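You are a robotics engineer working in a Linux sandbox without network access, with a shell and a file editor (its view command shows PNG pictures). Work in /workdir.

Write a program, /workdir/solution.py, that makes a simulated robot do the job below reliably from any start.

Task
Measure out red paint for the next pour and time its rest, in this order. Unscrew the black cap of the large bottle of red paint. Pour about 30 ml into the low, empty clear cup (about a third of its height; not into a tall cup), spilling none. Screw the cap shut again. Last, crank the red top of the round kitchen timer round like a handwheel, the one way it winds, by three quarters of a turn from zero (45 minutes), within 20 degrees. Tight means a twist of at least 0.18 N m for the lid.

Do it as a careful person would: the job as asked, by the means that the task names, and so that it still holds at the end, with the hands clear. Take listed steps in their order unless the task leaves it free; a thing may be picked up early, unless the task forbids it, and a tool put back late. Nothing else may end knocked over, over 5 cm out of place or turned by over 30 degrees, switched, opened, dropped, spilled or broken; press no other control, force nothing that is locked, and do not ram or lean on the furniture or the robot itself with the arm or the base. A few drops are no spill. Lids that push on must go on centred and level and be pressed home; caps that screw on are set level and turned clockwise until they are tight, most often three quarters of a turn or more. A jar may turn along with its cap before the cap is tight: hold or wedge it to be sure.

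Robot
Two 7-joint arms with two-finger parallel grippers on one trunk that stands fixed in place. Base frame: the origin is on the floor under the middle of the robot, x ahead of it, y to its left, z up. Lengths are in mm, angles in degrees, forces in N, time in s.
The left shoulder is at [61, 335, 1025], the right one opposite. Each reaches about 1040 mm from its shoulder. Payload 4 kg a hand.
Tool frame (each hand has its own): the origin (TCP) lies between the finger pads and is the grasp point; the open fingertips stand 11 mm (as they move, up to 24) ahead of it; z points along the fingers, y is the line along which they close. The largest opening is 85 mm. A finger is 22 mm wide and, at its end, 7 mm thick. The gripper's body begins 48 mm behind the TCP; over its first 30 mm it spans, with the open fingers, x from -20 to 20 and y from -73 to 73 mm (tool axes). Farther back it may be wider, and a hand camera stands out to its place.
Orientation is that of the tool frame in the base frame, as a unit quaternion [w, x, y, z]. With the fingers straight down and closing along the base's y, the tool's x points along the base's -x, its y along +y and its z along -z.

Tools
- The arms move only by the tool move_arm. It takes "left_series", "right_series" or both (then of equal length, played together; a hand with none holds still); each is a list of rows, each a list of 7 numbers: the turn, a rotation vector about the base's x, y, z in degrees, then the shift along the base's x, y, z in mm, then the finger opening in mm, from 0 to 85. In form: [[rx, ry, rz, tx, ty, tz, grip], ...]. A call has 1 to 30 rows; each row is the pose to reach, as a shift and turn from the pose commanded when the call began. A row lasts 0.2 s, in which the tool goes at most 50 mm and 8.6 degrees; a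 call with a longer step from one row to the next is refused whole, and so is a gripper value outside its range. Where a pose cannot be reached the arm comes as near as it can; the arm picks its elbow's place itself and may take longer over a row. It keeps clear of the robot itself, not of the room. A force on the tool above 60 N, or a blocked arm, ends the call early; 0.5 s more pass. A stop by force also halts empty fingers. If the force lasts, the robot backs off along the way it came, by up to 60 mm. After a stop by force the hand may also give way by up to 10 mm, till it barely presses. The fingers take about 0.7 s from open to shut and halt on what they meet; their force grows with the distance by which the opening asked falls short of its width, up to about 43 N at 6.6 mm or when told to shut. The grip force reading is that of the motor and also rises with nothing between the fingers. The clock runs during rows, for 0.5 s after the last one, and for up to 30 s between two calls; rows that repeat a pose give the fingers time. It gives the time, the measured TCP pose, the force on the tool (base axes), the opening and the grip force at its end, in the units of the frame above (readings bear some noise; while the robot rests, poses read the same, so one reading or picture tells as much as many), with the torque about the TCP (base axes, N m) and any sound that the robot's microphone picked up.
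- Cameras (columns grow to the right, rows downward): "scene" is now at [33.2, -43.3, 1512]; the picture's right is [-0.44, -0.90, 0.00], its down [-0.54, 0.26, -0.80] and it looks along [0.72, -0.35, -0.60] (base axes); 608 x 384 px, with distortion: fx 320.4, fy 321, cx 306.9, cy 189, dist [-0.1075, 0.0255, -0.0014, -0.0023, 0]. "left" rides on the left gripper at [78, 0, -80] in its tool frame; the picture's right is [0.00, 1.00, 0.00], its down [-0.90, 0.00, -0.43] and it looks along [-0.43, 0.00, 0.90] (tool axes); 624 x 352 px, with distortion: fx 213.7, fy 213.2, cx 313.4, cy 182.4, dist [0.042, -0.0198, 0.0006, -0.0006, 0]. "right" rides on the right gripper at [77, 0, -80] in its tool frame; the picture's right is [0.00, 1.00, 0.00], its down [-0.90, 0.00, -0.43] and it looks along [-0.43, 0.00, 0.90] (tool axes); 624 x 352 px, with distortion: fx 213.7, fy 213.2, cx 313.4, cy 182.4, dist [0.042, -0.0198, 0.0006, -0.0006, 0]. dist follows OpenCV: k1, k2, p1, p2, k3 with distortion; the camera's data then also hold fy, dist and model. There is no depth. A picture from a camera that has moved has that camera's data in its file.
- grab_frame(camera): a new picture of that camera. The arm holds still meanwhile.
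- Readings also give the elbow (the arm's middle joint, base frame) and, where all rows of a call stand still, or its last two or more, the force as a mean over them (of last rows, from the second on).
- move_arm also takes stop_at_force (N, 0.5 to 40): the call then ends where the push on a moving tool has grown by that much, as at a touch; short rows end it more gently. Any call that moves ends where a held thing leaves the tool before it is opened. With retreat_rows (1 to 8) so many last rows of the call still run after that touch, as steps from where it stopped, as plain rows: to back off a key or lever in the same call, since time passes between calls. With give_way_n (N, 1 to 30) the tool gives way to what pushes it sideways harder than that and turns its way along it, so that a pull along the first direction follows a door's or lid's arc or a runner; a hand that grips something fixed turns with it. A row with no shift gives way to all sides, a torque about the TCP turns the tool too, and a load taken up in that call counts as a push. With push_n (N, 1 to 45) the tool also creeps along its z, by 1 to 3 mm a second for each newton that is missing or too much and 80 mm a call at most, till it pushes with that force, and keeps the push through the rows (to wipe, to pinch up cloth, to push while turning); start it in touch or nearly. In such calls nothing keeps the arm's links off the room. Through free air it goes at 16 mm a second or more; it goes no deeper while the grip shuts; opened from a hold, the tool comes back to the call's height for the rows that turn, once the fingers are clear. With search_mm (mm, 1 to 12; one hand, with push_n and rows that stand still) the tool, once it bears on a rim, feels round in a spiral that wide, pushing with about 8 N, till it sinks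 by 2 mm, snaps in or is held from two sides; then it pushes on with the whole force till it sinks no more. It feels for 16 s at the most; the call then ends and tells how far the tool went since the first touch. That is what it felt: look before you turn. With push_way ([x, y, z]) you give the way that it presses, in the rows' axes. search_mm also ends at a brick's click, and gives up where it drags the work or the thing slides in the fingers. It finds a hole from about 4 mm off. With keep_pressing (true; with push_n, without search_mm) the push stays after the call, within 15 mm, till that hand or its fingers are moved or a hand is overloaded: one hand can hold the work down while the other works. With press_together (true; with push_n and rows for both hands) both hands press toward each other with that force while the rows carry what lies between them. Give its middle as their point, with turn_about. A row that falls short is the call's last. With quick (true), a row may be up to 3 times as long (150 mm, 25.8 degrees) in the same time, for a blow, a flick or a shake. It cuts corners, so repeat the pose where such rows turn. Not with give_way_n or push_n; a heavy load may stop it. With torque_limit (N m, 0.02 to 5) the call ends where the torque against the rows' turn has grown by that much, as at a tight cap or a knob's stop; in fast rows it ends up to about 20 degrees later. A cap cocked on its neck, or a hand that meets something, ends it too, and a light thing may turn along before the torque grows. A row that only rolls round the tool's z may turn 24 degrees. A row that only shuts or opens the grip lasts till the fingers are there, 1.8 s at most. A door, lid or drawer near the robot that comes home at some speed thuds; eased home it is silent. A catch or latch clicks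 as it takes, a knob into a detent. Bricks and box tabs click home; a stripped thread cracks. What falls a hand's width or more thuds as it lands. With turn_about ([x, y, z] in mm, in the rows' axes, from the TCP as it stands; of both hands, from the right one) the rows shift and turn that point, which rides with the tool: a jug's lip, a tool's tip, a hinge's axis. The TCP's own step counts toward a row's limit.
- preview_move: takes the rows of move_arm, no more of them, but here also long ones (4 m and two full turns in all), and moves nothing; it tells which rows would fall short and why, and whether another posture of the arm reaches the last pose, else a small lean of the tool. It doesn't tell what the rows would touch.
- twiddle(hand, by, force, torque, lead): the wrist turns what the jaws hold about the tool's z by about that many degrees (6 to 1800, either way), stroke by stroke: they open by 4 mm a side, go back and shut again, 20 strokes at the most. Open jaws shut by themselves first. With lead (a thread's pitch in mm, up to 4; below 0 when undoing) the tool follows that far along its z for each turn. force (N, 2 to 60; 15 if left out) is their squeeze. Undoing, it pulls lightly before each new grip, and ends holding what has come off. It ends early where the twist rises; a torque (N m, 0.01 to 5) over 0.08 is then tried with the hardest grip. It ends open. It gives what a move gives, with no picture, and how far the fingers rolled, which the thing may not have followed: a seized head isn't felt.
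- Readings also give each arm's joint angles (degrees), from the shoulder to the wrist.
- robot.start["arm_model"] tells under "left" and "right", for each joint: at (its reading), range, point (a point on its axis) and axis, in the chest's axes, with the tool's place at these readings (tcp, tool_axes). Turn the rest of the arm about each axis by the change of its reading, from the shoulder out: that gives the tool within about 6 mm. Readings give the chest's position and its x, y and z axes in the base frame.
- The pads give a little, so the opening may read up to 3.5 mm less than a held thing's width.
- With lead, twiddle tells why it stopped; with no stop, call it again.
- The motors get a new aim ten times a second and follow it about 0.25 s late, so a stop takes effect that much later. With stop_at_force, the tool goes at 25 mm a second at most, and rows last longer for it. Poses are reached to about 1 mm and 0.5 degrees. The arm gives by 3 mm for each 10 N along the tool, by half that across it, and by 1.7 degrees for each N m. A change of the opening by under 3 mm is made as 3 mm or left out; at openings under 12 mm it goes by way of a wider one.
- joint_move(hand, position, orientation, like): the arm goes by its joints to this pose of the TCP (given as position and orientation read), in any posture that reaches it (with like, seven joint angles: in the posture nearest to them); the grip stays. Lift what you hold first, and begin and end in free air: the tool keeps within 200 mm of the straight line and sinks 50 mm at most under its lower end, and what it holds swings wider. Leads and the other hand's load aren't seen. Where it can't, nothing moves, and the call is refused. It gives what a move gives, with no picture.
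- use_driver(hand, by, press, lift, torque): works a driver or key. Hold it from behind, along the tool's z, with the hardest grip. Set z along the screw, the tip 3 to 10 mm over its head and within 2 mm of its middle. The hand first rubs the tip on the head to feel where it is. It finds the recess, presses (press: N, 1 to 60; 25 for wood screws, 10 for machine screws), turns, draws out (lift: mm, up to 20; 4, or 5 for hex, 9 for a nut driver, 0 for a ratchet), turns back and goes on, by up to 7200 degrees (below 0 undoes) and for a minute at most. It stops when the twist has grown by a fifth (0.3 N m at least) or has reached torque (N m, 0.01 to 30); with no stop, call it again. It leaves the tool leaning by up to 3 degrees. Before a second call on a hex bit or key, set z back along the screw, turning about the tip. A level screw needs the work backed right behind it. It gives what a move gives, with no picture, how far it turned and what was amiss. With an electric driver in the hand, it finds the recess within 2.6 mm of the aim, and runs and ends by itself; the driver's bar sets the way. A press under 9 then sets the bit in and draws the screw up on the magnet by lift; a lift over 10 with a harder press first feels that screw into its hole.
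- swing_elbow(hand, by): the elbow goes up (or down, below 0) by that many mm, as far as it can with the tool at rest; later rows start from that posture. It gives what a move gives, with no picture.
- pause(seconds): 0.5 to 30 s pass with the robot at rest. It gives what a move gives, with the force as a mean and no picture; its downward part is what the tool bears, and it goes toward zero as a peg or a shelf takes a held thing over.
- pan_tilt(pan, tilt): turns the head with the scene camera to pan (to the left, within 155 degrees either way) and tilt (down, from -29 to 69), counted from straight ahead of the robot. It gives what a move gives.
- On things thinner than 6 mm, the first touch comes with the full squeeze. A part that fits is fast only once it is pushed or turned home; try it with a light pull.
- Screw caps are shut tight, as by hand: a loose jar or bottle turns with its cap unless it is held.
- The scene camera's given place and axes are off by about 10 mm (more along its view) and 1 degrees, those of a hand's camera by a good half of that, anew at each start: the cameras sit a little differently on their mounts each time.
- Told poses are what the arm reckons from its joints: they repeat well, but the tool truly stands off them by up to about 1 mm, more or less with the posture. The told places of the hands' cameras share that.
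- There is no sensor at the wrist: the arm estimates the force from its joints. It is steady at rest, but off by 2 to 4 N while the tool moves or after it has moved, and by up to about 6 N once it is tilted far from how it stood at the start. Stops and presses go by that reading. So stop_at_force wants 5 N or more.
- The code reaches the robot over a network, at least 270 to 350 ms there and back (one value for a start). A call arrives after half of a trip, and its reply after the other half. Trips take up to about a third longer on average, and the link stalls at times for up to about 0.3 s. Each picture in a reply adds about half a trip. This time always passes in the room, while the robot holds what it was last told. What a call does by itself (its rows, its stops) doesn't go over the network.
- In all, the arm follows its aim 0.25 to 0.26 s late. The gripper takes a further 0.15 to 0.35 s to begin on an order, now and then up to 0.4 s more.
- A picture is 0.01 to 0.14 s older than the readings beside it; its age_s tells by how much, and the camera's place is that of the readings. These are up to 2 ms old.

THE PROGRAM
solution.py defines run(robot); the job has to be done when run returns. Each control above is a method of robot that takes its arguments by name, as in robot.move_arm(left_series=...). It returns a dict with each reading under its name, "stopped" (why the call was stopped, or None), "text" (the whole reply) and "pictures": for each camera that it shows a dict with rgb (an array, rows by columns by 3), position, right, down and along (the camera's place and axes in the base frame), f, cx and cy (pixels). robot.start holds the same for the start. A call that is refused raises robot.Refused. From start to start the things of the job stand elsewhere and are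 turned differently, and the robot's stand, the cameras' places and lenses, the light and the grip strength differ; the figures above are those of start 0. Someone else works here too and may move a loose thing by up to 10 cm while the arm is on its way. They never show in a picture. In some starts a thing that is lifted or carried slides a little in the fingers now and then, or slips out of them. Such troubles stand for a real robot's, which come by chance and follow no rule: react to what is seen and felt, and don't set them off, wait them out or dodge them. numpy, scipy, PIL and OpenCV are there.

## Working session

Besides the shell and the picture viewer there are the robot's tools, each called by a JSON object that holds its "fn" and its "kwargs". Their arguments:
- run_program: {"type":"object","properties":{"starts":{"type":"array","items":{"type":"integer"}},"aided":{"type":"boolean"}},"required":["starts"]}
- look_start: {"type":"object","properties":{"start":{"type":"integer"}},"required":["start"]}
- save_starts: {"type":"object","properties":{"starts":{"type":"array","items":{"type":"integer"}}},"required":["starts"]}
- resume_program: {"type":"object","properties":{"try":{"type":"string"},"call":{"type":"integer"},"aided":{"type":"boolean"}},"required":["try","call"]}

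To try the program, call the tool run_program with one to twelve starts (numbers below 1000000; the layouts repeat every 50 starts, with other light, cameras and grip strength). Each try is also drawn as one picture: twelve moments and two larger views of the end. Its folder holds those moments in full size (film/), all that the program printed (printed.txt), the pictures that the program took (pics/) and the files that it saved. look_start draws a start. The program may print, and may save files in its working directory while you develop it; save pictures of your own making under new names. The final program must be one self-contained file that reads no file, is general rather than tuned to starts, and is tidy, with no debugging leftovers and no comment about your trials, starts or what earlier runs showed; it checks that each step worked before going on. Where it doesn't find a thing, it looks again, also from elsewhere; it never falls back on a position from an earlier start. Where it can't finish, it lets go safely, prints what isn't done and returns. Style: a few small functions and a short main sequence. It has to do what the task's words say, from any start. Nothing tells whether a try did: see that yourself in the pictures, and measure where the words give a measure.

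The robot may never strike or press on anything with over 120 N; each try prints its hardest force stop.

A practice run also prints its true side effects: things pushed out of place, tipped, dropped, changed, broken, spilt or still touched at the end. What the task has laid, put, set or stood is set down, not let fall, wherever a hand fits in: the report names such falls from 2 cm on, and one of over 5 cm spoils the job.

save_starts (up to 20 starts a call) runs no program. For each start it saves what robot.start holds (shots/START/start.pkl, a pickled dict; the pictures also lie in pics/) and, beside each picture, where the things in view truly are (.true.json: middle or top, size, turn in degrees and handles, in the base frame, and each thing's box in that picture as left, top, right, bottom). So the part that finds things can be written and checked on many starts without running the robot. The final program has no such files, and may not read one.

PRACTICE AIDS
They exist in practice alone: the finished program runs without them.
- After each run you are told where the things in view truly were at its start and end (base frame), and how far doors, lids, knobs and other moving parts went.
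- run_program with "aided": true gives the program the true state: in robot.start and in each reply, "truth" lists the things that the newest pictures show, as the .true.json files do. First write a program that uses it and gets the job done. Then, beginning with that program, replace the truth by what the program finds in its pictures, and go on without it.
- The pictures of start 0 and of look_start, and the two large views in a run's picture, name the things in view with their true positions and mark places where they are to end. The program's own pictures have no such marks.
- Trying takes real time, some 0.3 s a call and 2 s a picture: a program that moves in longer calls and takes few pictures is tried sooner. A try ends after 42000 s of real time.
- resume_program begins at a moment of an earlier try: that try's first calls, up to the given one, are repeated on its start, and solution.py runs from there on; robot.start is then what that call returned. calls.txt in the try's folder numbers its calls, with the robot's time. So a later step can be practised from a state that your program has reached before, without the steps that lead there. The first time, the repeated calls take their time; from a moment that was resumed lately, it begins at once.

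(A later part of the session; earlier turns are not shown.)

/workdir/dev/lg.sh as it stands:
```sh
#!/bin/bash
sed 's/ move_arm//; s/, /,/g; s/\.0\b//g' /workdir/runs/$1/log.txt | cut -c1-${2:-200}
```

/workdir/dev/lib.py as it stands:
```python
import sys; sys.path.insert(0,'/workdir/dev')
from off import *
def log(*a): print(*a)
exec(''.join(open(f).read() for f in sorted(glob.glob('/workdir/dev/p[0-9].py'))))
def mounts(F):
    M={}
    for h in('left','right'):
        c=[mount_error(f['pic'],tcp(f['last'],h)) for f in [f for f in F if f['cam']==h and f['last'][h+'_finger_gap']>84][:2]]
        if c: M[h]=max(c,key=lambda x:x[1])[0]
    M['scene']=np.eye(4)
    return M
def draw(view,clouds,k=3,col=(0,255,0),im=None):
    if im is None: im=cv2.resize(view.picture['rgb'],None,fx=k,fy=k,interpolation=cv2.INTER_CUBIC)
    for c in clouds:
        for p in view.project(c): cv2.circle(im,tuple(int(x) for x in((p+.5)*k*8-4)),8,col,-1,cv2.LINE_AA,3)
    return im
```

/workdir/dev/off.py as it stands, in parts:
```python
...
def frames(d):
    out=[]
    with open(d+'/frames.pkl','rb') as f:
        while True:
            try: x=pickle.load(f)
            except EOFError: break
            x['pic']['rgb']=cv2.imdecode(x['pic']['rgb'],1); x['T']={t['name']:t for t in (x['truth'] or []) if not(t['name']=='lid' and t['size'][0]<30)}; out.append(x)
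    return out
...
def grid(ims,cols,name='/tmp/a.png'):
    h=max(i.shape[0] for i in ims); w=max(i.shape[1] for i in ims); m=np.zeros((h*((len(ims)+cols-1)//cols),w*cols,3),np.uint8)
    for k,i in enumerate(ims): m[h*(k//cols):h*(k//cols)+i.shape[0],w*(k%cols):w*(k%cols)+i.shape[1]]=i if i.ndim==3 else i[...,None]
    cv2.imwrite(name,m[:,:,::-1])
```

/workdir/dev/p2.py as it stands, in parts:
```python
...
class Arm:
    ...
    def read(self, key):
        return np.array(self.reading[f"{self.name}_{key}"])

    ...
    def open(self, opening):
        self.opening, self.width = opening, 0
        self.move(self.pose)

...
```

```bash
cd /workdir && python3 dev/sum.py runs/026_start28; cat runs/026_start28/printed.txt | tail -20; dev/lg.sh 026_start28 260 | grep -n -A45 "fetch_cap" | tail -75
```

```text
== runs/026_start28
 survey [[(cu 0.99) (ti 0.99) (bo 1.0)] [(ca 0.87) (bo 1.0) (cu 0.99) (ti 1.0)] [(cu 0.76) (ti 1.0) (bo 0.98)]]
 locate bot:0.71/0.87 bot:0.76/0.87 bot:0.79/0.9 bot:0.87/0.89 cup:1.0/0.99 cup:0.98/0.99 cup:0.98/0.99 cup:0.99/0.99 cup:0.97/0.99 cup:0.98/0.99 cup:0.97/0.99 cup:0.98/0.99 cup:0.97/0.99 cup:0.98/0.99 cup:0.97/0.99 cup:0.97/0.99 cup:0.97/0.99 cup:0.97/0.99 cup:0.97/0.99 cup:0.97/0.99 cap:0.6/0.79 bot:0.79/0.9 bot:0.88/0.88
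 slid 0.8:-0. 0.78:-0.3 0.81:-1. 0.84:-1. 0.81:1.2 0.83:0.5 0.82:0.2 0.78:0.9 0.8:0.6 0.58*12:-1.1 0.58*12:-0.7 0.77:0.5 0.73:0.5 0.8:0.2 0.82:2.4 0.8:0.8 0.82:-0.9
 dose 87:7.3 87:14.3 87:16.4 87:16.4 87.5:19.9 87.5:21.7 87.5:23.1 87.5:24.0 87.5:24.0 88.0:27.2 | [32.5] seat ['13.4', '13.5'] gap []
  #43 ttle>unscrew><genexpr>>twiddle  rolled: -350.0 / strokes: 3 / st: it has come off 
  #45 open_bottle>lay_cap  st in row 14 (right hand): the held thing left the tool; the commanded pose is now the measured one
  TROUBLE unscrew the cap the right hand lost what it held
  #163 close_bottle  st in row 7 (right hand): the force on the tool changed by as much as was asked; the commanded pose now lies 
  #169 close_bottle><genexpr>>twiddle  rolled: 540.0 / strokes: 5
  #170 close_bottle><genexpr>>twiddle  rolled: 540.0 / strokes: 5
  TROUBLE screw the cap shut the cap is not tight
 wound 
Trying to unscrew the cap: the right hand lost what it held.
The cup holds about 32 ml.
Trying to screw the cap shut: the cap is not tight.
Traceback (most recent call last):
  File "solution.py", line 1012, in run
    _run(_Rec(robot))
    ~~~~^^^^^^^^^^^^^
  File "solution.py", line 973, in run
    steps[0][1](bench, *arms)
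    ~~~~~~~~~~~^^^^^^^^^^^^^^
  File "solution.py", line 833, in close_bottle
    seat = fetch_cap(bench, turner, bottle)
  File "solution.py", line 815, in fetch_cap
    pitch = plan_cap_grip(bench, turner, bench.places["cap"])[1]
                                         ~~~~~~~~~~~~^^^^^^^
KeyError: 'cap'
220:#153 t=280.8 close_bottle>fetch_cap>travel right p=[535.8,-425.9,1019.8] F=[-0.7,-0.1,0.2] T=[0.01,0.26,0.09] gap=60.4 J=[-80,14,-67,127,-28,0,46] 
221:#154 t=285 close_bottle>fetch_cap>travel joint_move right p=[679.7,-428.6,1019.5] F=[0.1,0,0.6] T=[0.04,0.34,-0.11] gap=60.4 J=[-16,21,-9,104,14,11,-12] 
222:#155 t=286.8 close_bottle>fetch_cap>travel right p=[679.7,-429.3,865.8] F=[0,0.2,-0.5] T=[0.05,0.24,0.05] gap=60.4 J=[-6,37,5,114,12,-16,-13] 
223-locate cap [ 690. -425.] 0.6 [ 682.2 -428.8] 0.79
224:#157 t=289.8 close_bottle>fetch_cap right p=[673.9,-426.9,805.2] F=[0.4,0,0.4] T=[-0.06,0.43,0.02] gap=60.4 J=[-3,45,8,116,11,-26,-14] 
225-#157   truth dial [721,-464,828] y t 0; kitchen [721,-464,797] y-74 t0 
226:#158 t=291.4 close_bottle>fetch_cap>take right p=[673.8,-427.1,805.6] F=[0.1,0,0.4] T=[-0.08,0.41,0.09] gap=35.5 J=[-4,45,8,116,11,-26,-14] 
227-#158   truth dial [723,-463,828] y t 0; lid [683,-428,791] y90 t180 ; kitchen [723,-463,797] y-75 t0 
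228:#160 t=294.1 close_bottle>fetch_cap right p=[673.7,-427.6,845.6] F=[-0.6,-1,0.2] T=[0.21,0.37,0.15] gap=35.5 J=[-4,40,7,115,13,-20,-14] 
229-#160   truth dial [724,-463,828] y t 0; lid [682,-429,830] y90 t180 ; kitchen [724,-463,797] y-75 t0 
230:#161 t=298.1 close_bottle>fetch_cap right p=[679.4,-242.3,964.5] F=[-1.4,-0.3,-0.2] T=[0,0.17,0.1] gap=35.5 J=[6,26,-2,109,20,0,-19] 
231-#161   truth lid [688,-241,949] y107 t180 
232-#163 t=300.6 close_bottle right p=[680,-242,953.5] F=[0.8,-1,2.3] T=[0.05,0.54,0.19] gap=35.5 J=[8,27,0,110,20,-2,-19] stopped in row 7 (right hand): the force on the tool changed by as much as was asked; the commanded pose now lies on the row's line,as far al
233-#163   truth lid [689,-240,939] y107 t180 
234-seat 13.4
235-#164 t=318 close_bottle right p=[685.3,-244.4,953.6] F=[-0.1,3.3,7.7] T=[0.09,0.54,-0.11] gap=35.5 J=[6,28,-2,109,19,-2,-18] the right tool went since the first touch: [5.1,-2.7,0]
236-#164   truth lid [694,-243,939] y107 t180 
237-seat 13.5
238-#166 t=320.3 close_bottle>open right p=[685,-244.5,953.5] F=[-0.5,0.7,0] T=[-0.05,0.51,-0.05] gap=50 J=[6,27,-1,109,19,-2,-17] 
239-#166   truth lid [694,-243,938] y107 t180 
240-#167 t=322.8 close_bottle right p=[686.4,-243.9,931.7] F=[0.8,0.1,0.3] T=[-0.15,0.17,-0.02] gap=50 J=[4,51,-9,48,8,82,-3] 
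241-#168 t=324 close_bottle right p=[688.1,-241,940.1] F=[0,-0.4,0.5] T=[-0.12,0.1,0.03] gap=50 J=[4,51,-9,48,7,82,-3] 
242-#169 t=372.5 close_bottle><genexpr>>twiddle twiddle right p=[688.2,-241.5,940.1] F=[0.4,-0.7,0.6] T=[0,0.02,0.07] gap=53.6 J=[6,50,-5,48,3,82,-2] fingers rolled: 540 / strokes: 5
243-#169   truth lid [683,-242,938] y-73 t180 
244-#170 t=421.4 close_bottle><genexpr>>twiddle twiddle right p=[689.1,-243,941.5] F=[-0.1,-0.4,-0.3] T=[-0.02,0.14,0.11] gap=53.6 J=[6,51,-4,47,2,83,-1] fingers rolled: 540 / strokes: 5
245-#170   truth lid [695,-242,939] y107 t180 
246-#171 t=422.9 close_bottle>withdraw>open right p=[689.1,-243,941.5] F=[-0.1,-0.4,-0.3] T=[-0.04,0.16,0.11] gap=78.4 J=[6,51,-4,47,2,83,-1] 
247-#172 t=424.3 close_bottle>withdraw right p=[689.2,-242.9,969.3] F=[0,-0.5,-0.5] T=[-0.09,0.01,-0.1] gap=78.4 J=[6,50,-4,43,2,87,-1] 
248-#173 t=426 close_bottle>withdraw>park>travel right p=[672.6,-245.4,1019.8] F=[-0.5,-0.5,0.3] T=[-0.02,0.01,0.07] gap=85.2 J=[6,47,-4,40,2,93,-1] 
249-#173   truth lid [695,-242,938] y107 t180 
250-#174 t=431.7 close_bottle>withdraw>park>travel joint_move right p=[535.9,-426.1,1020.1] F=[-0.1,0.2,0.8] T=[-0.09,0.51,0.11] gap=85.2 J=[-80,15,-68,127,-13,1,32] 
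251-#174   truth large p [688,-242,854] y14 t0 ; lid [695,-242,939] y107 t180 
252-#175 t=432.6 close_bottle>withdraw>park>travel right p=[519.8,-420.2,1019.7] F=[0.3,0.2,-0.4] T=[0.11,0.35,0.05] gap=85.2 J=[-88,14,-75,130,-14,0,32] 
253-TROUBLE screw the cap shut the cap is not tight
254-#176 t=433.6 let_go>set_down left p=[688.1,-240.6,852.1] F=[-3.1,-1,5.9] T=[0.3,0.44,0.48] gap=50.3 J=[32,72,-18,82,3,-55,16] 
255-#176   truth lid [695,-242,938] y107 t180 
256-#177 t=435 let_go>set_down>open left p=[688,-240.5,849.8] F=[-3.4,-2.3,1.3] T=[0.23,0.26,0.51] gap=70.7 J=[32,72,-18,82,3,-55,16] 
257-#178 t=436.4 let_go>withdraw>open left p=[688,-240.5,850] F=[-3.5,-2.3,1.3] T=[0.22,0.25,0.49] gap=85.2 J=[32,72,-18,82,3,-55,16] 
258-#179 t=438.6 let_go>withdraw left p=[640.1,-195.6,885.9] F=[-2.1,-1.7,1.2] T=[0.13,0.13,0.22] gap=85.2 J=[30,64,-18,98,2,-64,16] 
259-#180 t=440.2 let_go>withdraw>park>travel left p=[639.3,-195.4,1019.6] F=[-2.2,-3.5,2] T=[0.22,0.14,0.56] gap=85.2 J=[29,48,-20,100,-3,-49,16] 
260-#181 t=446 let_go>withdraw>park>travel joint_move left p=[535.1,425.7,1020.2] F=[0.5,0.1,1] T=[0,0.28,-0.24] gap=85.2 J=[-80,15,-68,128,-12,0,30] 
261-#182 t=447 let_go>withdraw>park>travel left p=[520.2,420.6,1019.5] F=[0.3,0.5,1] T=[-0.1,0.37,-0.16] gap=85.2 J=[-88,14,-75,130,-12,0,30] 
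262-#183 t=450.3 survey left p=[519.8,129.5,1019.3] F=[-1.6,0.1,0.4] T=[0.12,0.02,-0.04] gap=85.2 J=[10,7,-19,127,-81,-8,77] 
263-#185 t=454.2 survey left p=[519.2,420.3,1019.8] F=[-1.2,-0.4,0.6] T=[0.04,0.12,0.03] gap=85.2 J=[-88,14,-76,130,-11,1,29] 
264-mount left [(array([-0.2, 0.9,-2.6]),0.84),(array([-0.9, 1.2,-2.7]),0.88)]
265-#187 t=458.1 survey right p=[520,-129.2,1020.3] F=[0.3,-0.2,-0.4] T=[0.11,0.4,0.13] gap=85.2 J=[9,7,-20,127,-80,-8,76] 
266-#189 t=461.9 survey right p=[519.5,-420.9,1020.2] F=[0.5,-1.9,-0.9] T=[0.12,0.29,0.09] gap=85.2 J=[-88,14,-76,129,-16,1,34] 
267-mount right [(array([ 3.4,-0.1,-1.3]),0.8),(array([ 4.6, 0.2,-1. ]),0.86)]
268-survey {'cup': ([672.5,-17.5],0.7699999809265137),'timer': ([720,-457.5],1),'bottle': ([690,-242.5],0.9800000190734863)}
269-#191 t=466.2 close_bottle>present>hold_bottle>travel left p=[535.9,425.5,1019.7] F=[-1.7,1.1,1.6] T=[-0.16,0.25,-0.3] gap=85.2 J=[-80,15,-68,127,-11,1,29] 
270-#192 t=471.9 close_bottle>present>hold_bottle>travel joint_move left p=[580.4,-142.1,1020] F=[-0.5,0.4,2.3] T=[0.16,0.44,0.01] gap=85.2 J=[26,43,-23,116,-3,-60,16] 
271-#193 t=472.9 close_bottle>present>hold_bottle>travel left p=[579.8,-142.3,986.1] F=[-1.4,-1.3,2] T=[0.26,0.41,0.21] gap=85.2 J=[27,48,-22,116,-1,-65,16] 
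272-locate bottle [ 692.5 -242.5] 0.79 [ 688.9 -239.7] 0.9
273-#195 t=475.1 close_bottle>present>hold_bottle left p=[634.2,-189.3,861.6] F=[-2.7,-1.4,3.4] T=[0.28,0.37,0.38] gap=85.2 J=[30,68,-18,99,4,-67,16] 
274-locate bottle [ 692.5 -245. ] 0.88 [ 688.7 -240.5] 0.88
275-#197 t=476.6 close_bottle>present>hold_bottle left p=[644.1,-200.2,858.8] F=[-3.8,-1.5,2.8] T=[0.28,0.37,0.55] gap=85.2 J=[30,68,-18,95,3,-64,16] 
```

```bash
cd /workdir && grep -l "left the tool" runs/*/log.txt; for d in $(grep -l "left the tool" runs/02[5-6]*/log.txt); do echo == $d; dev/lg.sh $(basename $(dirname $d)) 230 | grep -B4 -A8 "left the tool" | grep -v "^mount"; grep -E "^survey" $d | head -3; done
```

```text
runs/016_start2/log.txt
runs/016_start6/log.txt
runs/017_start2/log.txt
runs/018_start2/log.txt
runs/018_start5/log.txt
runs/018_start6/log.txt
runs/020_start1/log.txt
runs/020_start7/log.txt
runs/021_start0/log.txt
runs/021_start9/log.txt
runs/022_start5/log.txt
runs/024_start18/log.txt
runs/025_start15/log.txt
runs/025_start17/log.txt
runs/025_start19/log.txt
runs/026_start27/log.txt
runs/026_start28/log.txt
runs/026_start29/log.txt
== runs/025_start15/log.txt
#172 t=371.8 wind_timer>crank right p=[701.3,-393.7,857.8] F=[0.1,-0.2,36.7] T=[-1.33,-0.33,0.53] gap=29.1 J=[-11,79,-56,96,-46,-112,42] 
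#172   truth dial [713,-407,828] y t 68.2
#173 t=373.5 wind_timer>crank right p=[703.8,-393.2,859.7] F=[-1.7,0.3,-0.7] T=[-0.5,-0.3,0.19] gap=27.9 J=[-10,74,-52,96,-53,-105,41] 
#173   truth dial [714,-407,828] y t 68.2; kitchen [714,-407,797] y-3 t0 
#174 t=374.4 wind_timer>crank right p=[704.8,-393.3,862.8] F=[-0.8,1.5,-2.9] T=[-0.51,-0.3,0.23] gap=32.1 J=[-9,73,-50,96,-54,-104,40] stopped in row 1 (right hand): the held thing left the tool; the commanded pose is now the meas
#174   truth dial [714,-407,828] y t 67.9
#175 t=376.2 wind_timer>crank right p=[704.8,-392.8,897.4] F=[-0.7,1.5,-2.2] T=[-0.34,-0.31,0.15] gap=85.2 J=[-8,68,-49,97,-58,-101,41] 
#175   truth dial [714,-407,828] y t 67.7
#176 t=380 wind_timer>check_timer right p=[664.8,-347.6,876.5] F=[-0.4,0.3,-1.1] T=[-0.15,-0.01,0.34] gap=85.2 J=[2,68,-41,100,-66,-103,30] 
#176   truth dial [714,-407,828] y t 67.3
locate timer [ 712.5 -410. ] 1 [ 713.6 -406.8] 0.99
#178 t=384 wind_timer>check_timer right p=[639,-432,876.1] F=[-1.6,1.9,1] T=[-0.35,0.15,-0.24] gap=85.2 J=[-68,70,-50,122,42,-39,35] 
#178   truth dial [714,-407,828] y t 66.9
survey {'timer': ([712.5, -407.5], 1.0), 'cup': ([772.5, -162.5], 0.9800000190734863), 'bottle': ([635.0, 155.0], 0.8799999952316284)}
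== runs/025_start17/log.txt
#134 t=259.8 close_bottle>fetch_cap>take right p=[728.1,-400.5,804] F=[-0.3,0.5,1] T=[-0.28,0.09,-0.09] gap=36 J=[-2,63,11,47,-10,71,5] 
#134   truth lid [729,-401,791] y37 t0 
#136 t=262.6 close_bottle>fetch_cap right p=[727.7,-400.6,844.8] F=[-1,0.1,1.5] T=[-0.26,-0.2,0.03] gap=36 J=[-3,60,11,44,-10,76,5] 
#136   truth lid [729,-401,831] y37 t0 
#137 t=264.5 close_bottle>fetch_cap right p=[725.2,-370.8,917.8] F=[0,0.3,0.1] T=[-0.17,0.01,-0.09] gap=0 J=[-1,57,10,38,-9,85,7] stopped in row 6 (right hand): the held thing left the tool; the commanded pose is now the measured 
#137   truth lid [721,-420,790] y37 t0 
TROUBLE screw the cap shut the right hand lost what it held
#138 t=266.2 let_go>withdraw>open right p=[725.3,-370.6,918.3] F=[0.8,0.1,0.1] T=[-0.21,0.11,-0.1] gap=24.8 J=[-1,57,10,38,-9,85,7] 
#139 t=267.8 let_go>withdraw right p=[725.3,-370.8,945.7] F=[-0.6,0.8,1.1] T=[-0.52,-0.22,-0.05] gap=24.8 J=[-1,57,10,34,-9,90,6] 
#140 t=269.8 let_go>withdraw>park>travel right p=[679.4,-368.5,1019.5] F=[-0.2,0.2,0.6] T=[-0.2,-0.1,-0.05] gap=85.2 J=[0,47,10,41,-8,93,7] 
#141 t=275.5 let_go>withdraw>park>travel joint_move right p=[535.4,-425.9,1019.7] F=[-1.1,0,0.6] T=[-0.18,-0.4,0.18] gap=85.2 J=[-80,14,-68,127,-15,1,34] 
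#142 t=276.6 let_go>withdraw>park>travel right p=[520,-420.4,1020.6] F=[-0.6,-0.1,0.5] T=[-0.07,-0.34,0.15] gap=85.2 J=[-88,14,-75,130,-15,1,34] 
#143 t=277.6 let_go>set_down left p=[715.9,-260,852.5] F=[-2.6,0.9,0.1] T=[-0.07,-0.31,0.41] gap=49.6 J=[25,79,-34,73,5,-48,31] 
survey {'cup': ([750.0, -10.0], 0.9700000286102295), 'timer': ([887.5, -175.0], 0.9800000190734863), 'bottle': ([775.0, 310.0], 0.9900000095367432)}
survey {'cup': ([752.5, -12.5], 0.8799999952316284), 'cap': ([720.0, -420.0], 1.0), 'timer': ([890.0, -175.0], 0.9800000190734863), 'bottle': ([717.5, -262.5], 1.0)}
== runs/025_start19/log.txt
#63 t=167.5 open_bottle>unscrew><genexpr>>twiddle twiddle right p=[687.3,-240.7,940.8] F=[-1.1,1,-2.2] T=[-0.17,-0.11,-0.12] gap=35.6 J=[0,52,-24,48,19,82,161] fingers rolled: -350 / strokes: 3 / stopped: it has come off its threa
#63   truth large p [687,-240,854] y32 t0 ; lid [687,-240,929] y20 t0 
#64 t=169.1 open_bottle>unscrew right p=[687,-240.6,959.7] F=[-0.4,1.7,-0.3] T=[-0.34,-0.08,-0.13] gap=35.6 J=[0,51,-24,46,18,85,162] 
#64   truth lid [687,-240,948] y20 t0 
#65 t=173.2 open_bottle>lay_cap right p=[682.2,-499.3,879.3] F=[-2.6,0.3,-0.4] T=[0,-0.3,0.07] gap=0 J=[-31,61,-45,50,39,80,175] heard: thud / stopped in row 17 (right hand): the held thing left the tool; the commanded pose is now
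#65   truth lid [617,-470,790] y15 t0 
TROUBLE unscrew the cap the right hand lost what it held
#66 t=174.8 let_go>withdraw>open right p=[682.1,-499,879.1] F=[-2.6,0.4,-0.5] T=[0,-0.3,0.07] gap=24.8 J=[-30,61,-45,50,39,80,175] 
#67 t=176.2 let_go>withdraw right p=[681.6,-498.9,907.7] F=[-0.3,0.4,-0.8] T=[0.01,-0.09,-0.1] gap=24.8 J=[-31,60,-49,48,41,85,175] 
#68 t=183 let_go>withdraw>park>travel right p=[661.4,-493.3,1020.6] F=[0.6,-1,1] T=[0.2,0.08,0.05] gap=85.3 J=[-26,50,-34,39,26,95,8] 
#69 t=188.8 let_go>withdraw>park>travel joint_move right p=[535.4,-425.6,1020.1] F=[-0.4,2.7,-1.5] T=[-0.27,-0.41,-0.06] gap=85.3 J=[-80,15,-68,127,-11,1,29] 
#70 t=189.8 let_go>withdraw>park>travel right p=[519.9,-420.2,1020.4] F=[0,3,-2.3] T=[-0.24,-0.45,-0.22] gap=85.3 J=[-88,14,-76,130,-11,0,29] 
#71 t=190.8 let_go>set_down left p=[687.7,-240,852.5] F=[2.3,-3.2,0.8] T=[-0.35,-0.03,-0.31] gap=48.9 J=[32,72,-18,82,3,-55,15] 
survey {'timer': ([880.0, -307.5], 1.0), 'cup': ([685.0, -332.5], 0.9900000095367432), 'bottle': ([722.5, 110.0], 0.9599999785423279)}
survey {'bottle': ([690.0, -240.0], 0.9700000286102295), 'timer': ([880.0, -307.5], 1.0), 'cup': ([685.0, -332.5], 0.9700000286102295)}
survey {'bottle': ([690.0, -240.0], 0.9800000190734863), 'cap': ([620.0, -472.5], 0.9599999785423279), 'timer': ([882.5, -307.5], 0.9800000190734863), 'cup': ([685.0, -335.0], 0.9900000095367432)}
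== runs/026_start27/log.txt
#177 t=378.9 wind_timer>crank right p=[734.5,-444.8,860.2] F=[1.5,-1.5,3.2] T=[0.02,0.28,0.2] gap=32 J=[-67,85,-69,98,53,-4,34] 
#177   truth dial [749,-438,828] y t 59.3
#178 t=385.7 wind_timer>crank right p=[735.1,-424.6,858.4] F=[3.2,0.4,36.7] T=[-0.73,-0.28,-0.17] gap=30 J=[-17,76,-52,99,-39,-100,44] 
#178   truth dial [749,-438,828] y t 124.4
#179 t=388.1 wind_timer>crank right p=[736.7,-425.5,859.9] F=[2.4,-1.1,0.3] T=[-0.08,0.12,-0.18] gap=32 J=[-18,75,-54,99,-42,-98,47] stopped in row 4 (right hand): the held thing left the tool; the commanded pose is now the measur
#180 t=389.1 wind_timer>crank right p=[737.5,-425.4,865.3] F=[2.6,0,-0.9] T=[-0.04,0.11,-0.37] gap=32 J=[-18,74,-54,99,-42,-97,47] 
#180   truth dial [749,-438,828] y t 124.2
#181 t=390.9 wind_timer>crank right p=[738.1,-425.3,900.1] F=[0.8,0.9,-1] T=[-0.16,0.01,-0.26] gap=84.8 J=[-19,71,-56,99,-44,-97,50] 
#181   truth dial [749,-438,828] y t 124
#182 t=393.9 wind_timer>check_timer right p=[694.1,-385.1,875.7] F=[3.5,-1,1.1] T=[0.21,0.35,-0.32] gap=84.8 J=[-12,73,-52,106,-46,-106,40] 
#182   truth dial [749,-438,828] y t 123.7
#183   truth dial [749,-438,828] y t 123.6
locate timer [ 752.5 -437.5] 1 [ 749.2 -437.4] 0.99
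survey {'bottle': ([785.0, 90.0], 0.8999999761581421), 'cup': ([800.0, -20.0], 0.9900000095367432), 'timer': ([747.5, -435.0], 1.0)}
== runs/026_start28/log.txt
#43 t=122.7 open_bottle>unscrew><genexpr>>twiddle twiddle right p=[686.4,-241.6,943.8] F=[-0.8,-0.3,1] T=[-0.07,-0.1,0.01] gap=36 J=[0,52,-23,47,18,84,162] fingers rolled: -350 / strokes: 3 / stopped: it has come off its thread an
#43   truth lid [687,-241,929] y4 t0 
#44 t=124.1 open_bottle>unscrew right p=[686.3,-241.6,961.5] F=[-0.2,-0.1,1] T=[-0.05,-0.01,-0.06] gap=36 J=[0,52,-24,45,18,87,162] 
#44   truth lid [686,-242,947] y4 t0 
#45 t=127.7 open_bottle>lay_cap right p=[631,-380,837.9] F=[0.4,-0.7,0.6] T=[-0.04,0.13,-0.01] gap=9.5 J=[-19,50,-27,74,23,61,168] stopped in row 14 (right hand): the held thing left the tool; the commanded pose is now the measure
#45   truth lid [683,-427,791] y94 t178 
TROUBLE unscrew the cap the right hand lost what it held
#46 t=129.3 let_go>withdraw>open right p=[631,-380,838] F=[0.5,-0.7,0.2] T=[-0.03,0.14,-0.02] gap=34.9 J=[-19,50,-27,74,23,61,168] 
#46   truth lid [682,-429,790] y89 t180 
#47 t=130.7 let_go>withdraw right p=[631.2,-380,866.3] F=[-0.2,-0.2,0.5] T=[-0.05,0.11,0.09] gap=34.9 J=[-19,48,-28,72,22,65,168] 
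#48 t=137.5 let_go>withdraw>park>travel right p=[631.2,-379.8,1020.1] F=[0.7,-0.5,-0.4] T=[0,0.1,-0.04] gap=85.2 J=[-3,38,4,56,-3,86,23] 
#49 t=138.5 let_go>withdraw>park>travel right p=[631.3,-380.2,1020.2] F=[0.6,-0.4,-0.6] T=[-0.1,0.05,-0.04] gap=85.2 J=[-3,38,6,56,-4,86,18] 
#50 t=143.7 let_go>withdraw>park>travel joint_move right p=[535.1,-425.6,1019.7] F=[0.6,-0.9,0.6] T=[0.21,0.5,0.21] gap=85.2 J=[-80,15,-68,127,-16,0,34] 
survey {'cup': ([675.0, -17.5], 0.9900000095367432), 'timer': ([717.5, -457.5], 0.9900000095367432), 'bottle': ([757.5, 265.0], 1.0)}
survey {'cap': ([687.5, -430.0], 0.8700000047683716), 'bottle': ([690.0, -242.5], 1.0), 'cup': ([675.0, -17.5], 0.9900000095367432), 'timer': ([717.5, -457.5], 1.0)}
survey {'cup': ([672.5, -17.5], 0.7699999809265137), 'timer': ([720.0, -457.5], 1.0), 'bottle': ([690.0, -242.5], 0.9800000190734863)}
== runs/026_start29/log.txt
wound 0
#175 t=360.3 wind_timer>crank right p=[691.7,-452.2,859.6] F=[1.2,0.5,-0.6] T=[0.26,-0.11,0.24] gap=32.6 J=[-18,63,30,97,69,-89,-32] 
#176 t=367.1 wind_timer>crank right p=[690.8,-430.8,858.2] F=[-2.5,1.3,38.6] T=[-0.42,-0.36,0.52] gap=30 J=[18,59,11,117,-45,-66,-4] 
#176   truth dial [706,-442,828] y t 63.4
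#177 t=369.3 wind_timer>crank right p=[691.8,-433.5,860.6] F=[-2.2,-1.2,1.4] T=[0.26,0.08,0.41] gap=31.8 J=[17,55,11,117,-45,-60,0] stopped in row 5 (right hand): the held thing left the tool; the commanded pose is now the measure
#177   truth dial [706,-442,828] y t 63.2
#178 t=370.3 wind_timer>crank right p=[693.5,-433.7,865.9] F=[-2,-0.6,1.3] T=[0.24,0.03,0.31] gap=31.8 J=[17,54,11,116,-45,-59,0] 
#178   truth dial [706,-442,828] y t 63.1
#179 t=372 wind_timer>crank right p=[693.2,-433.7,901.4] F=[-2.1,1.1,-0.2] T=[0.17,-0.2,-0.02] gap=84.7 J=[17,49,12,117,-46,-56,4] 
#179   truth dial [706,-442,828] y t 62.9
#180 t=375.4 wind_timer>check_timer right p=[641.3,-399.3,875.8] F=[-0.9,0.2,0.5] T=[0.23,-0.09,0.18] gap=84.7 J=[20,54,5,125,-50,-71,-2] 
#180   truth dial [706,-442,828] y t 62.5
locate timer [ 707.5 -445. ] 0.93 [ 705.3 -442.2] 0.99
--
#211 t=449 wind_timer>crank right p=[691.6,-454.7,859.7] F=[1.4,2,1.8] T=[0.01,-0.01,0.09] gap=31.4 J=[-60,68,-39,95,104,-37,-28] 
#211   truth dial [706,-445,828] y t 250.1
#212 t=455.8 wind_timer>crank right p=[686.1,-446.2,858.1] F=[-4.9,2.3,37.1] T=[0.43,-0.56,-0.01] gap=29.2 J=[-54,67,-37,118,35,-52,28] 
#212   truth dial [706,-444,828] y t 271.1; kitchen [706,-444,797] y84 t0 
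#213 t=457.6 wind_timer>crank right p=[689.4,-448.6,862.4] F=[0.1,1.1,0.3] T=[0.06,0.1,-0.01] gap=31.8 J=[-53,63,-37,117,33,-47,26] stopped in row 4 (right hand): the held thing left the tool; the commanded pose is now the measure
#213   truth dial [706,-445,828] y t 270.9; kitchen [706,-445,797] y84 t0 
#214 t=458.8 wind_timer>crank right p=[690.6,-448.9,867.9] F=[0.9,1.7,-0.2] T=[-0.04,0.15,-0.12] gap=31.8 J=[-53,62,-38,117,32,-47,26] 
#214   truth dial [706,-445,828] y t 270.8
#215 t=460.6 wind_timer>crank right p=[691,-448.3,902.4] F=[0.6,1.3,-0.9] T=[0.08,-0.01,-0.02] gap=84.7 J=[-54,58,-40,118,31,-43,23] 
#215   truth dial [706,-445,828] y t 270.6
#216 t=463.1 wind_timer>check_timer right p=[640.4,-402.3,876] F=[-0.9,-1.3,0.4] T=[0.25,0,0.5] gap=84.7 J=[-14,66,-43,124,-42,-102,27] 
#216   truth dial [706,-445,828] y t 270.4
locate timer [ 710. -445.] 0.91 [ 706.3 -445.4] 0.99
survey {'bottle': ([867.5, 177.5], 0.9700000286102295), 'cup': ([800.0, -35.0], 1.0), 'timer': ([705.0, -437.5], 1.0)}
```

```bash
cd /workdir && for d in $(grep -l "left the tool" runs/*/log.txt); do echo == $d;  dev/lg.sh $(basename $(dirname $d)) 200 | grep -A1 "left the tool" | cut -c1-200; cat $(dirname $d)/printed.txt | tail -3; done; cat dev/off.py
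```

```text
== runs/016_start2/log.txt
#10 t=26.9  right p=[868.4,-210.6,874] F=[0.2,0.2,-0.7] T=[-0.22,-0.17,-0.32] gap=54.8 J=[14,65,-22,66,-78,-55,63] stops so far: 2 / stopped in row 3 (right hand): the held thing left the tool; the co
#10   truth dial [876,-219,828] y t 60.3; kitchen [876,-219,797] y165 t0 
S up tip [ 879.4 -216.3  857. ] F [ 0.2  0.2 -0.7] gap 54.8 [876,-219,828] 60.3 165 0 stopped in row 3 (right hand): the held thing left the tool; the commanded pose is now the measured one 26.9
#11 t=30.9  right p=[870.9,-217.3,881.9] F=[0.7,-0.5,-0.6] T=[0.07,-0.29,-0.09] gap=55.7 J=[-21,79,-84,56,-96,-53,175] stops so far: 2
  File "solution.py", line 306, in go
    raise Trouble(f"the {self.name} arm stopped: {stopped}")
<run_path>.Trouble: the right arm stopped: it fell short
== runs/016_start6/log.txt
#11 t=29.8  right p=[668.1,-262,885.1] F=[0.2,1,-0.9] T=[-0.27,-0.27,-0.01] gap=55.2 J=[-29,64,-79,86,-103,-70,149] stopped in row 10 (right hand): the held thing left the tool; the commanded pose is 
#11   truth dial [659,-279,828] y t 69; kitchen [659,-279,797] y-85 t0 
  File "solution.py", line 306, in go
    raise Trouble(f"the {self.name} arm stopped: {stopped}")
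<run_path>.Trouble: the right arm stopped: stopped in row 10 (right hand): the held thing left the tool; the commanded pose is now the measured one
== runs/017_start2/log.txt
#10 t=26.5  right p=[864.4,-210.8,864.1] F=[0.5,-0.3,0.3] T=[-0.11,0.07,-0.05] gap=46 J=[19,63,-9,66,-89,-46,64] stops so far: 1 / stopped in row 1 (right hand): the held thing left the tool; the comm
#10   truth dial [876,-216,828] y t 67.6; kitchen [876,-216,797] y171 t0 
S eased tip [ 874.8 -216.   846.6] F [ 0.5 -0.3  0.3] gap 46 [876,-216,828] 67.6 171 0 stopped in row 1 (right hand): the held thing left the tool; the commanded pose is now the measured one 26.5
#11 t=28.1 grip right p=[864.5,-210.6,864.2] F=[0.8,-0.3,0.1] T=[-0.12,0.07,-0.06] gap=70 J=[19,63,-9,66,-89,-46,64] stops so far: 1
  File "solution.py", line 306, in go
    raise Trouble(f"the {self.name} arm stopped: {stopped}")
<run_path>.Trouble: the right arm stopped: it fell short
== runs/018_start2/log.txt
#137 t=290 stand_bottle>carry right p=[709.2,327.3,942.4] F=[1.5,-0.7,-1] T=[0.14,-0.07,-0.04] gap=37.2 J=[31,72,-35,65,-7,-38,38] stopped in row 6 (right hand): the held thing left the tool; the comm
#137   truth large p [710,337,855] y91 t5 ; lid [713,332,923] y-10 t5 
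  File "solution.py", line 329, in go
    raise Trouble(f"the {self.name} arm stopped: {stopped}")
<run_path>.Trouble: the right arm stopped: stopped in row 6 (right hand): the held thing left the tool; the commanded pose is now the measured one
== runs/018_start5/log.txt
#163 t=358.5 wind_timer>crank right p=[790.2,-252.3,861.3] F=[-2.5,-0.5,1.1] T=[0.05,-0.23,0.11] gap=44 J=[52,68,60,87,-30,10,-37] stopped in row 3 (right hand): the held thing left the tool; the comm
#163   truth dial [802,-258,828] y t 131.3; kitchen [802,-258,797] y-100 t0 
== runs/018_start6/log.txt
#127 t=287.5 stand_bottle>carry left p=[691,-139.4,946.4] F=[1.1,-0.2,-0.6] T=[0.13,-0.1,-0.22] gap=0 J=[27,56,-14,99,0,-58,12] stopped in row 7 (left hand): the held thing left the tool; the commande
#127   truth large p [683,-140,856] y136 t19 ; lid [702,-128,919] y-137 t19 
  File "solution.py", line 329, in go
    raise Trouble(f"the {self.name} arm stopped: {stopped}")
<run_path>.Trouble: the left arm stopped: stopped in row 7 (left hand): the held thing left the tool; the commanded pose is now the measured one
== runs/020_start1/log.txt
The cup holds about 31 ml.
== runs/020_start7/log.txt
The cup holds about 32 ml.
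== runs/021_start0/log.txt
#190 t=399 wind_timer>crank right p=[689,-487.2,856.3] F=[0.8,1.2,-0.1] T=[-0.05,0.15,-0.1] gap=46.5 J=[-18,75,-51,96,-52,-105,39] stopped in row 3 (right hand): the held thing left the tool; the comm
#191 t=400.7 wind_timer>crank>open right p=[689.1,-487.1,856.4] F=[0.7,1.3,-0.4] T=[-0.05,0.16,-0.11] gap=85.2 J=[-18,75,-51,96,-52,-105,40] 
--
#208 t=437 wind_timer>crank right p=[682.5,-500.7,855.8] F=[0.4,0.2,1.8] T=[0.19,0.09,0.12] gap=45.9 J=[-54,70,-44,122,11,-64,42] stopped in row 2 (right hand): the held thing left the tool; the comma
#208   truth dial [702,-503,828] y t 279.3
The cup holds about 29 ml.
== runs/021_start9/log.txt
#173 t=362.2 wind_timer>crank right p=[671.1,-488.8,856.3] F=[0.1,-0.9,2.2] T=[0.4,-0.1,0.41] gap=46.3 J=[-14,69,-42,99,-60,-99,32] stopped in row 3 (right hand): the held thing left the tool; the com
#173   truth dial [681,-505,828] y t 65; kitchen [681,-505,797] y108 t0 
--
#182 t=383.9 wind_timer>crank right p=[670.5,-488,857.1] F=[-1.2,-0.5,3.1] T=[0.23,-0.03,0.36] gap=42 J=[-18,74,-51,99,-54,-106,37] stopped in row 3 (right hand): the held thing left the tool; the com
#182   truth dial [681,-506,828] y t 127.5; kitchen [681,-506,797] y107 t0 
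--
#200 t=426.9 wind_timer>crank right p=[672.9,-490.7,856.5] F=[-0.8,0.2,-1] T=[0.12,0.05,0.22] gap=46.1 J=[-19,75,-53,99,-52,-107,39] stopped in row 3 (right hand): the held thing left the tool; the co
#200   truth dial [683,-508,828] y t 247.7; kitchen [683,-508,797] y107 t0 
The cup holds about 29 ml.
== runs/022_start5/log.txt
#52 t=139.8  right p=[779.4,-249.3,852.3] F=[-2,-2.1,-0.5] T=[-0.18,-0.13,0.37] gap=46 J=[33,71,10,89,-64,-69,14] stopped in row 3 (right hand): the held thing left the tool; the commanded pose is now
#52   truth dial [800,-260,828] y t 200.9
== runs/024_start18/log.txt
#63 t=144.6 wind_timer>crank right p=[675.5,30.3,865] F=[-3.5,-1.7,0.7] T=[-0.15,-0.21,0.21] gap=32 J=[52,62,0,84,-82,-63,35] stopped in row 2 (right hand): the held thing left the tool; the commanded
#63   truth dial [689,26,828] y t 265.3
== runs/025_start15/log.txt
#174 t=374.4 wind_timer>crank right p=[704.8,-393.3,862.8] F=[-0.8,1.5,-2.9] T=[-0.51,-0.3,0.23] gap=32.1 J=[-9,73,-50,96,-54,-104,40] stopped in row 1 (right hand): the held thing left the tool; the 
#174   truth dial [714,-407,828] y t 67.9
The cup holds about 29 ml.
== runs/025_start17/log.txt
#137 t=264.5 close_bottle>fetch_cap right p=[725.2,-370.8,917.8] F=[0,0.3,0.1] T=[-0.17,0.01,-0.09] gap=0 J=[-1,57,10,38,-9,85,7] stopped in row 6 (right hand): the held thing left the tool; the comma
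#137   truth lid [721,-420,790] y37 t0 
The cup holds about 30 ml.
Trying to screw the cap shut: the right hand lost what it held.
== runs/025_start19/log.txt
Trying to unscrew the cap: the right hand lost what it held.
The cup holds about 30 ml.
Trying to screw the cap shut: the cap is no longer where it was.
== runs/026_start27/log.txt
#179 t=388.1 wind_timer>crank right p=[736.7,-425.5,859.9] F=[2.4,-1.1,0.3] T=[-0.08,0.12,-0.18] gap=32 J=[-18,75,-54,99,-42,-98,47] stopped in row 4 (right hand): the held thing left the tool; the co
#180 t=389.1 wind_timer>crank right p=[737.5,-425.4,865.3] F=[2.6,0,-0.9] T=[-0.04,0.11,-0.37] gap=32 J=[-18,74,-54,99,-42,-97,47] 
The cup holds about 31 ml.
== runs/026_start28/log.txt
#45 t=127.7 open_bottle>lay_cap right p=[631,-380,837.9] F=[0.4,-0.7,0.6] T=[-0.04,0.13,-0.01] gap=9.5 J=[-19,50,-27,74,23,61,168] stopped in row 14 (right hand): the held thing left the tool; the com
#45   truth lid [683,-427,791] y94 t178 
    pitch = plan_cap_grip(bench, turner, bench.places["cap"])[1]
                                         ~~~~~~~~~~~~^^^^^^^
KeyError: 'cap'
== runs/026_start29/log.txt
#177 t=369.3 wind_timer>crank right p=[691.8,-433.5,860.6] F=[-2.2,-1.2,1.4] T=[0.26,0.08,0.41] gap=31.8 J=[17,55,11,117,-45,-60,0] stopped in row 5 (right hand): the held thing left the tool; the com
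#177   truth dial [706,-442,828] y t 63.2
--
#213 t=457.6 wind_timer>crank right p=[689.4,-448.6,862.4] F=[0.1,1.1,0.3] T=[0.06,0.1,-0.01] gap=31.8 J=[-53,63,-37,117,33,-47,26] stopped in row 4 (right hand): the held thing left the tool; the com
#213   truth dial [706,-445,828] y t 270.9; kitchen [706,-445,797] y84 t0 
The cup holds about 31 ml.
import pickle,glob,numpy as np,cv2,sys
from scipy.spatial.transform import Rotation
np.set_printoptions(precision=2,suppress=True,linewidth=170)
def frames(d):
    out=[]
    with open(d+'/frames.pkl','rb') as f:
        while True:
            try: x=pickle.load(f)
            except EOFError: break
            x['pic']['rgb']=cv2.imdecode(x['pic']['rgb'],1); x['T']={t['name']:t for t in (x['truth'] or []) if not(t['name']=='lid' and t['size'][0]<30)}; out.append(x)
    return out
def tcp(r,h):
    T=np.eye(4); w,x,y,z=r[h+'_orientation']; T[:3,:3]=Rotation.from_quat([x,y,z,w]).as_matrix(); T[:3,3]=r[h+'_position']; return T
def grid(ims,cols,name='/tmp/a.png'):
    h=max(i.shape[0] for i in ims); w=max(i.shape[1] for i in ims); m=np.zeros((h*((len(ims)+cols-1)//cols),w*cols,3),np.uint8)
    for k,i in enumerate(ims): m[h*(k//cols):h*(k//cols)+i.shape[0],w*(k%cols):w*(k%cols)+i.shape[1]]=i if i.ndim==3 else i[...,None]
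    cv2.imwrite(name,m[:,:,::-1])
```

```bash
cd /workdir && cat > /tmp/v.py <<'E'
exec(open('/workdir/dev/lib.py').read())
ims=[]
for d in ('026_start28','025_start19'):
    F=frames('runs/'+d)
    for f in F:
        if 'fetch_cap' in f['who'] and 'look' in f['who']:
            im=f['pic']['rgb']; im=(255*(im/255.)**0.6).astype(np.uint8); ims.append(cv2.resize(im[60:330,160:470],None,fx=2,fy=2,interpolation=cv2.INTER_CUBIC)); print(d,f['n'],f['who'])
grid(ims,3)
E
python3 /tmp/v.py
```

```text
026_start28 156 close_bottle>fetch_cap>look
026_start28 159 close_bottle>fetch_cap>look
025_start19 179 close_bottle>fetch_cap>locate>look
025_start19 213 close_bottle>fetch_cap>locate>look
025_start19 216 close_bottle>fetch_cap>look
```

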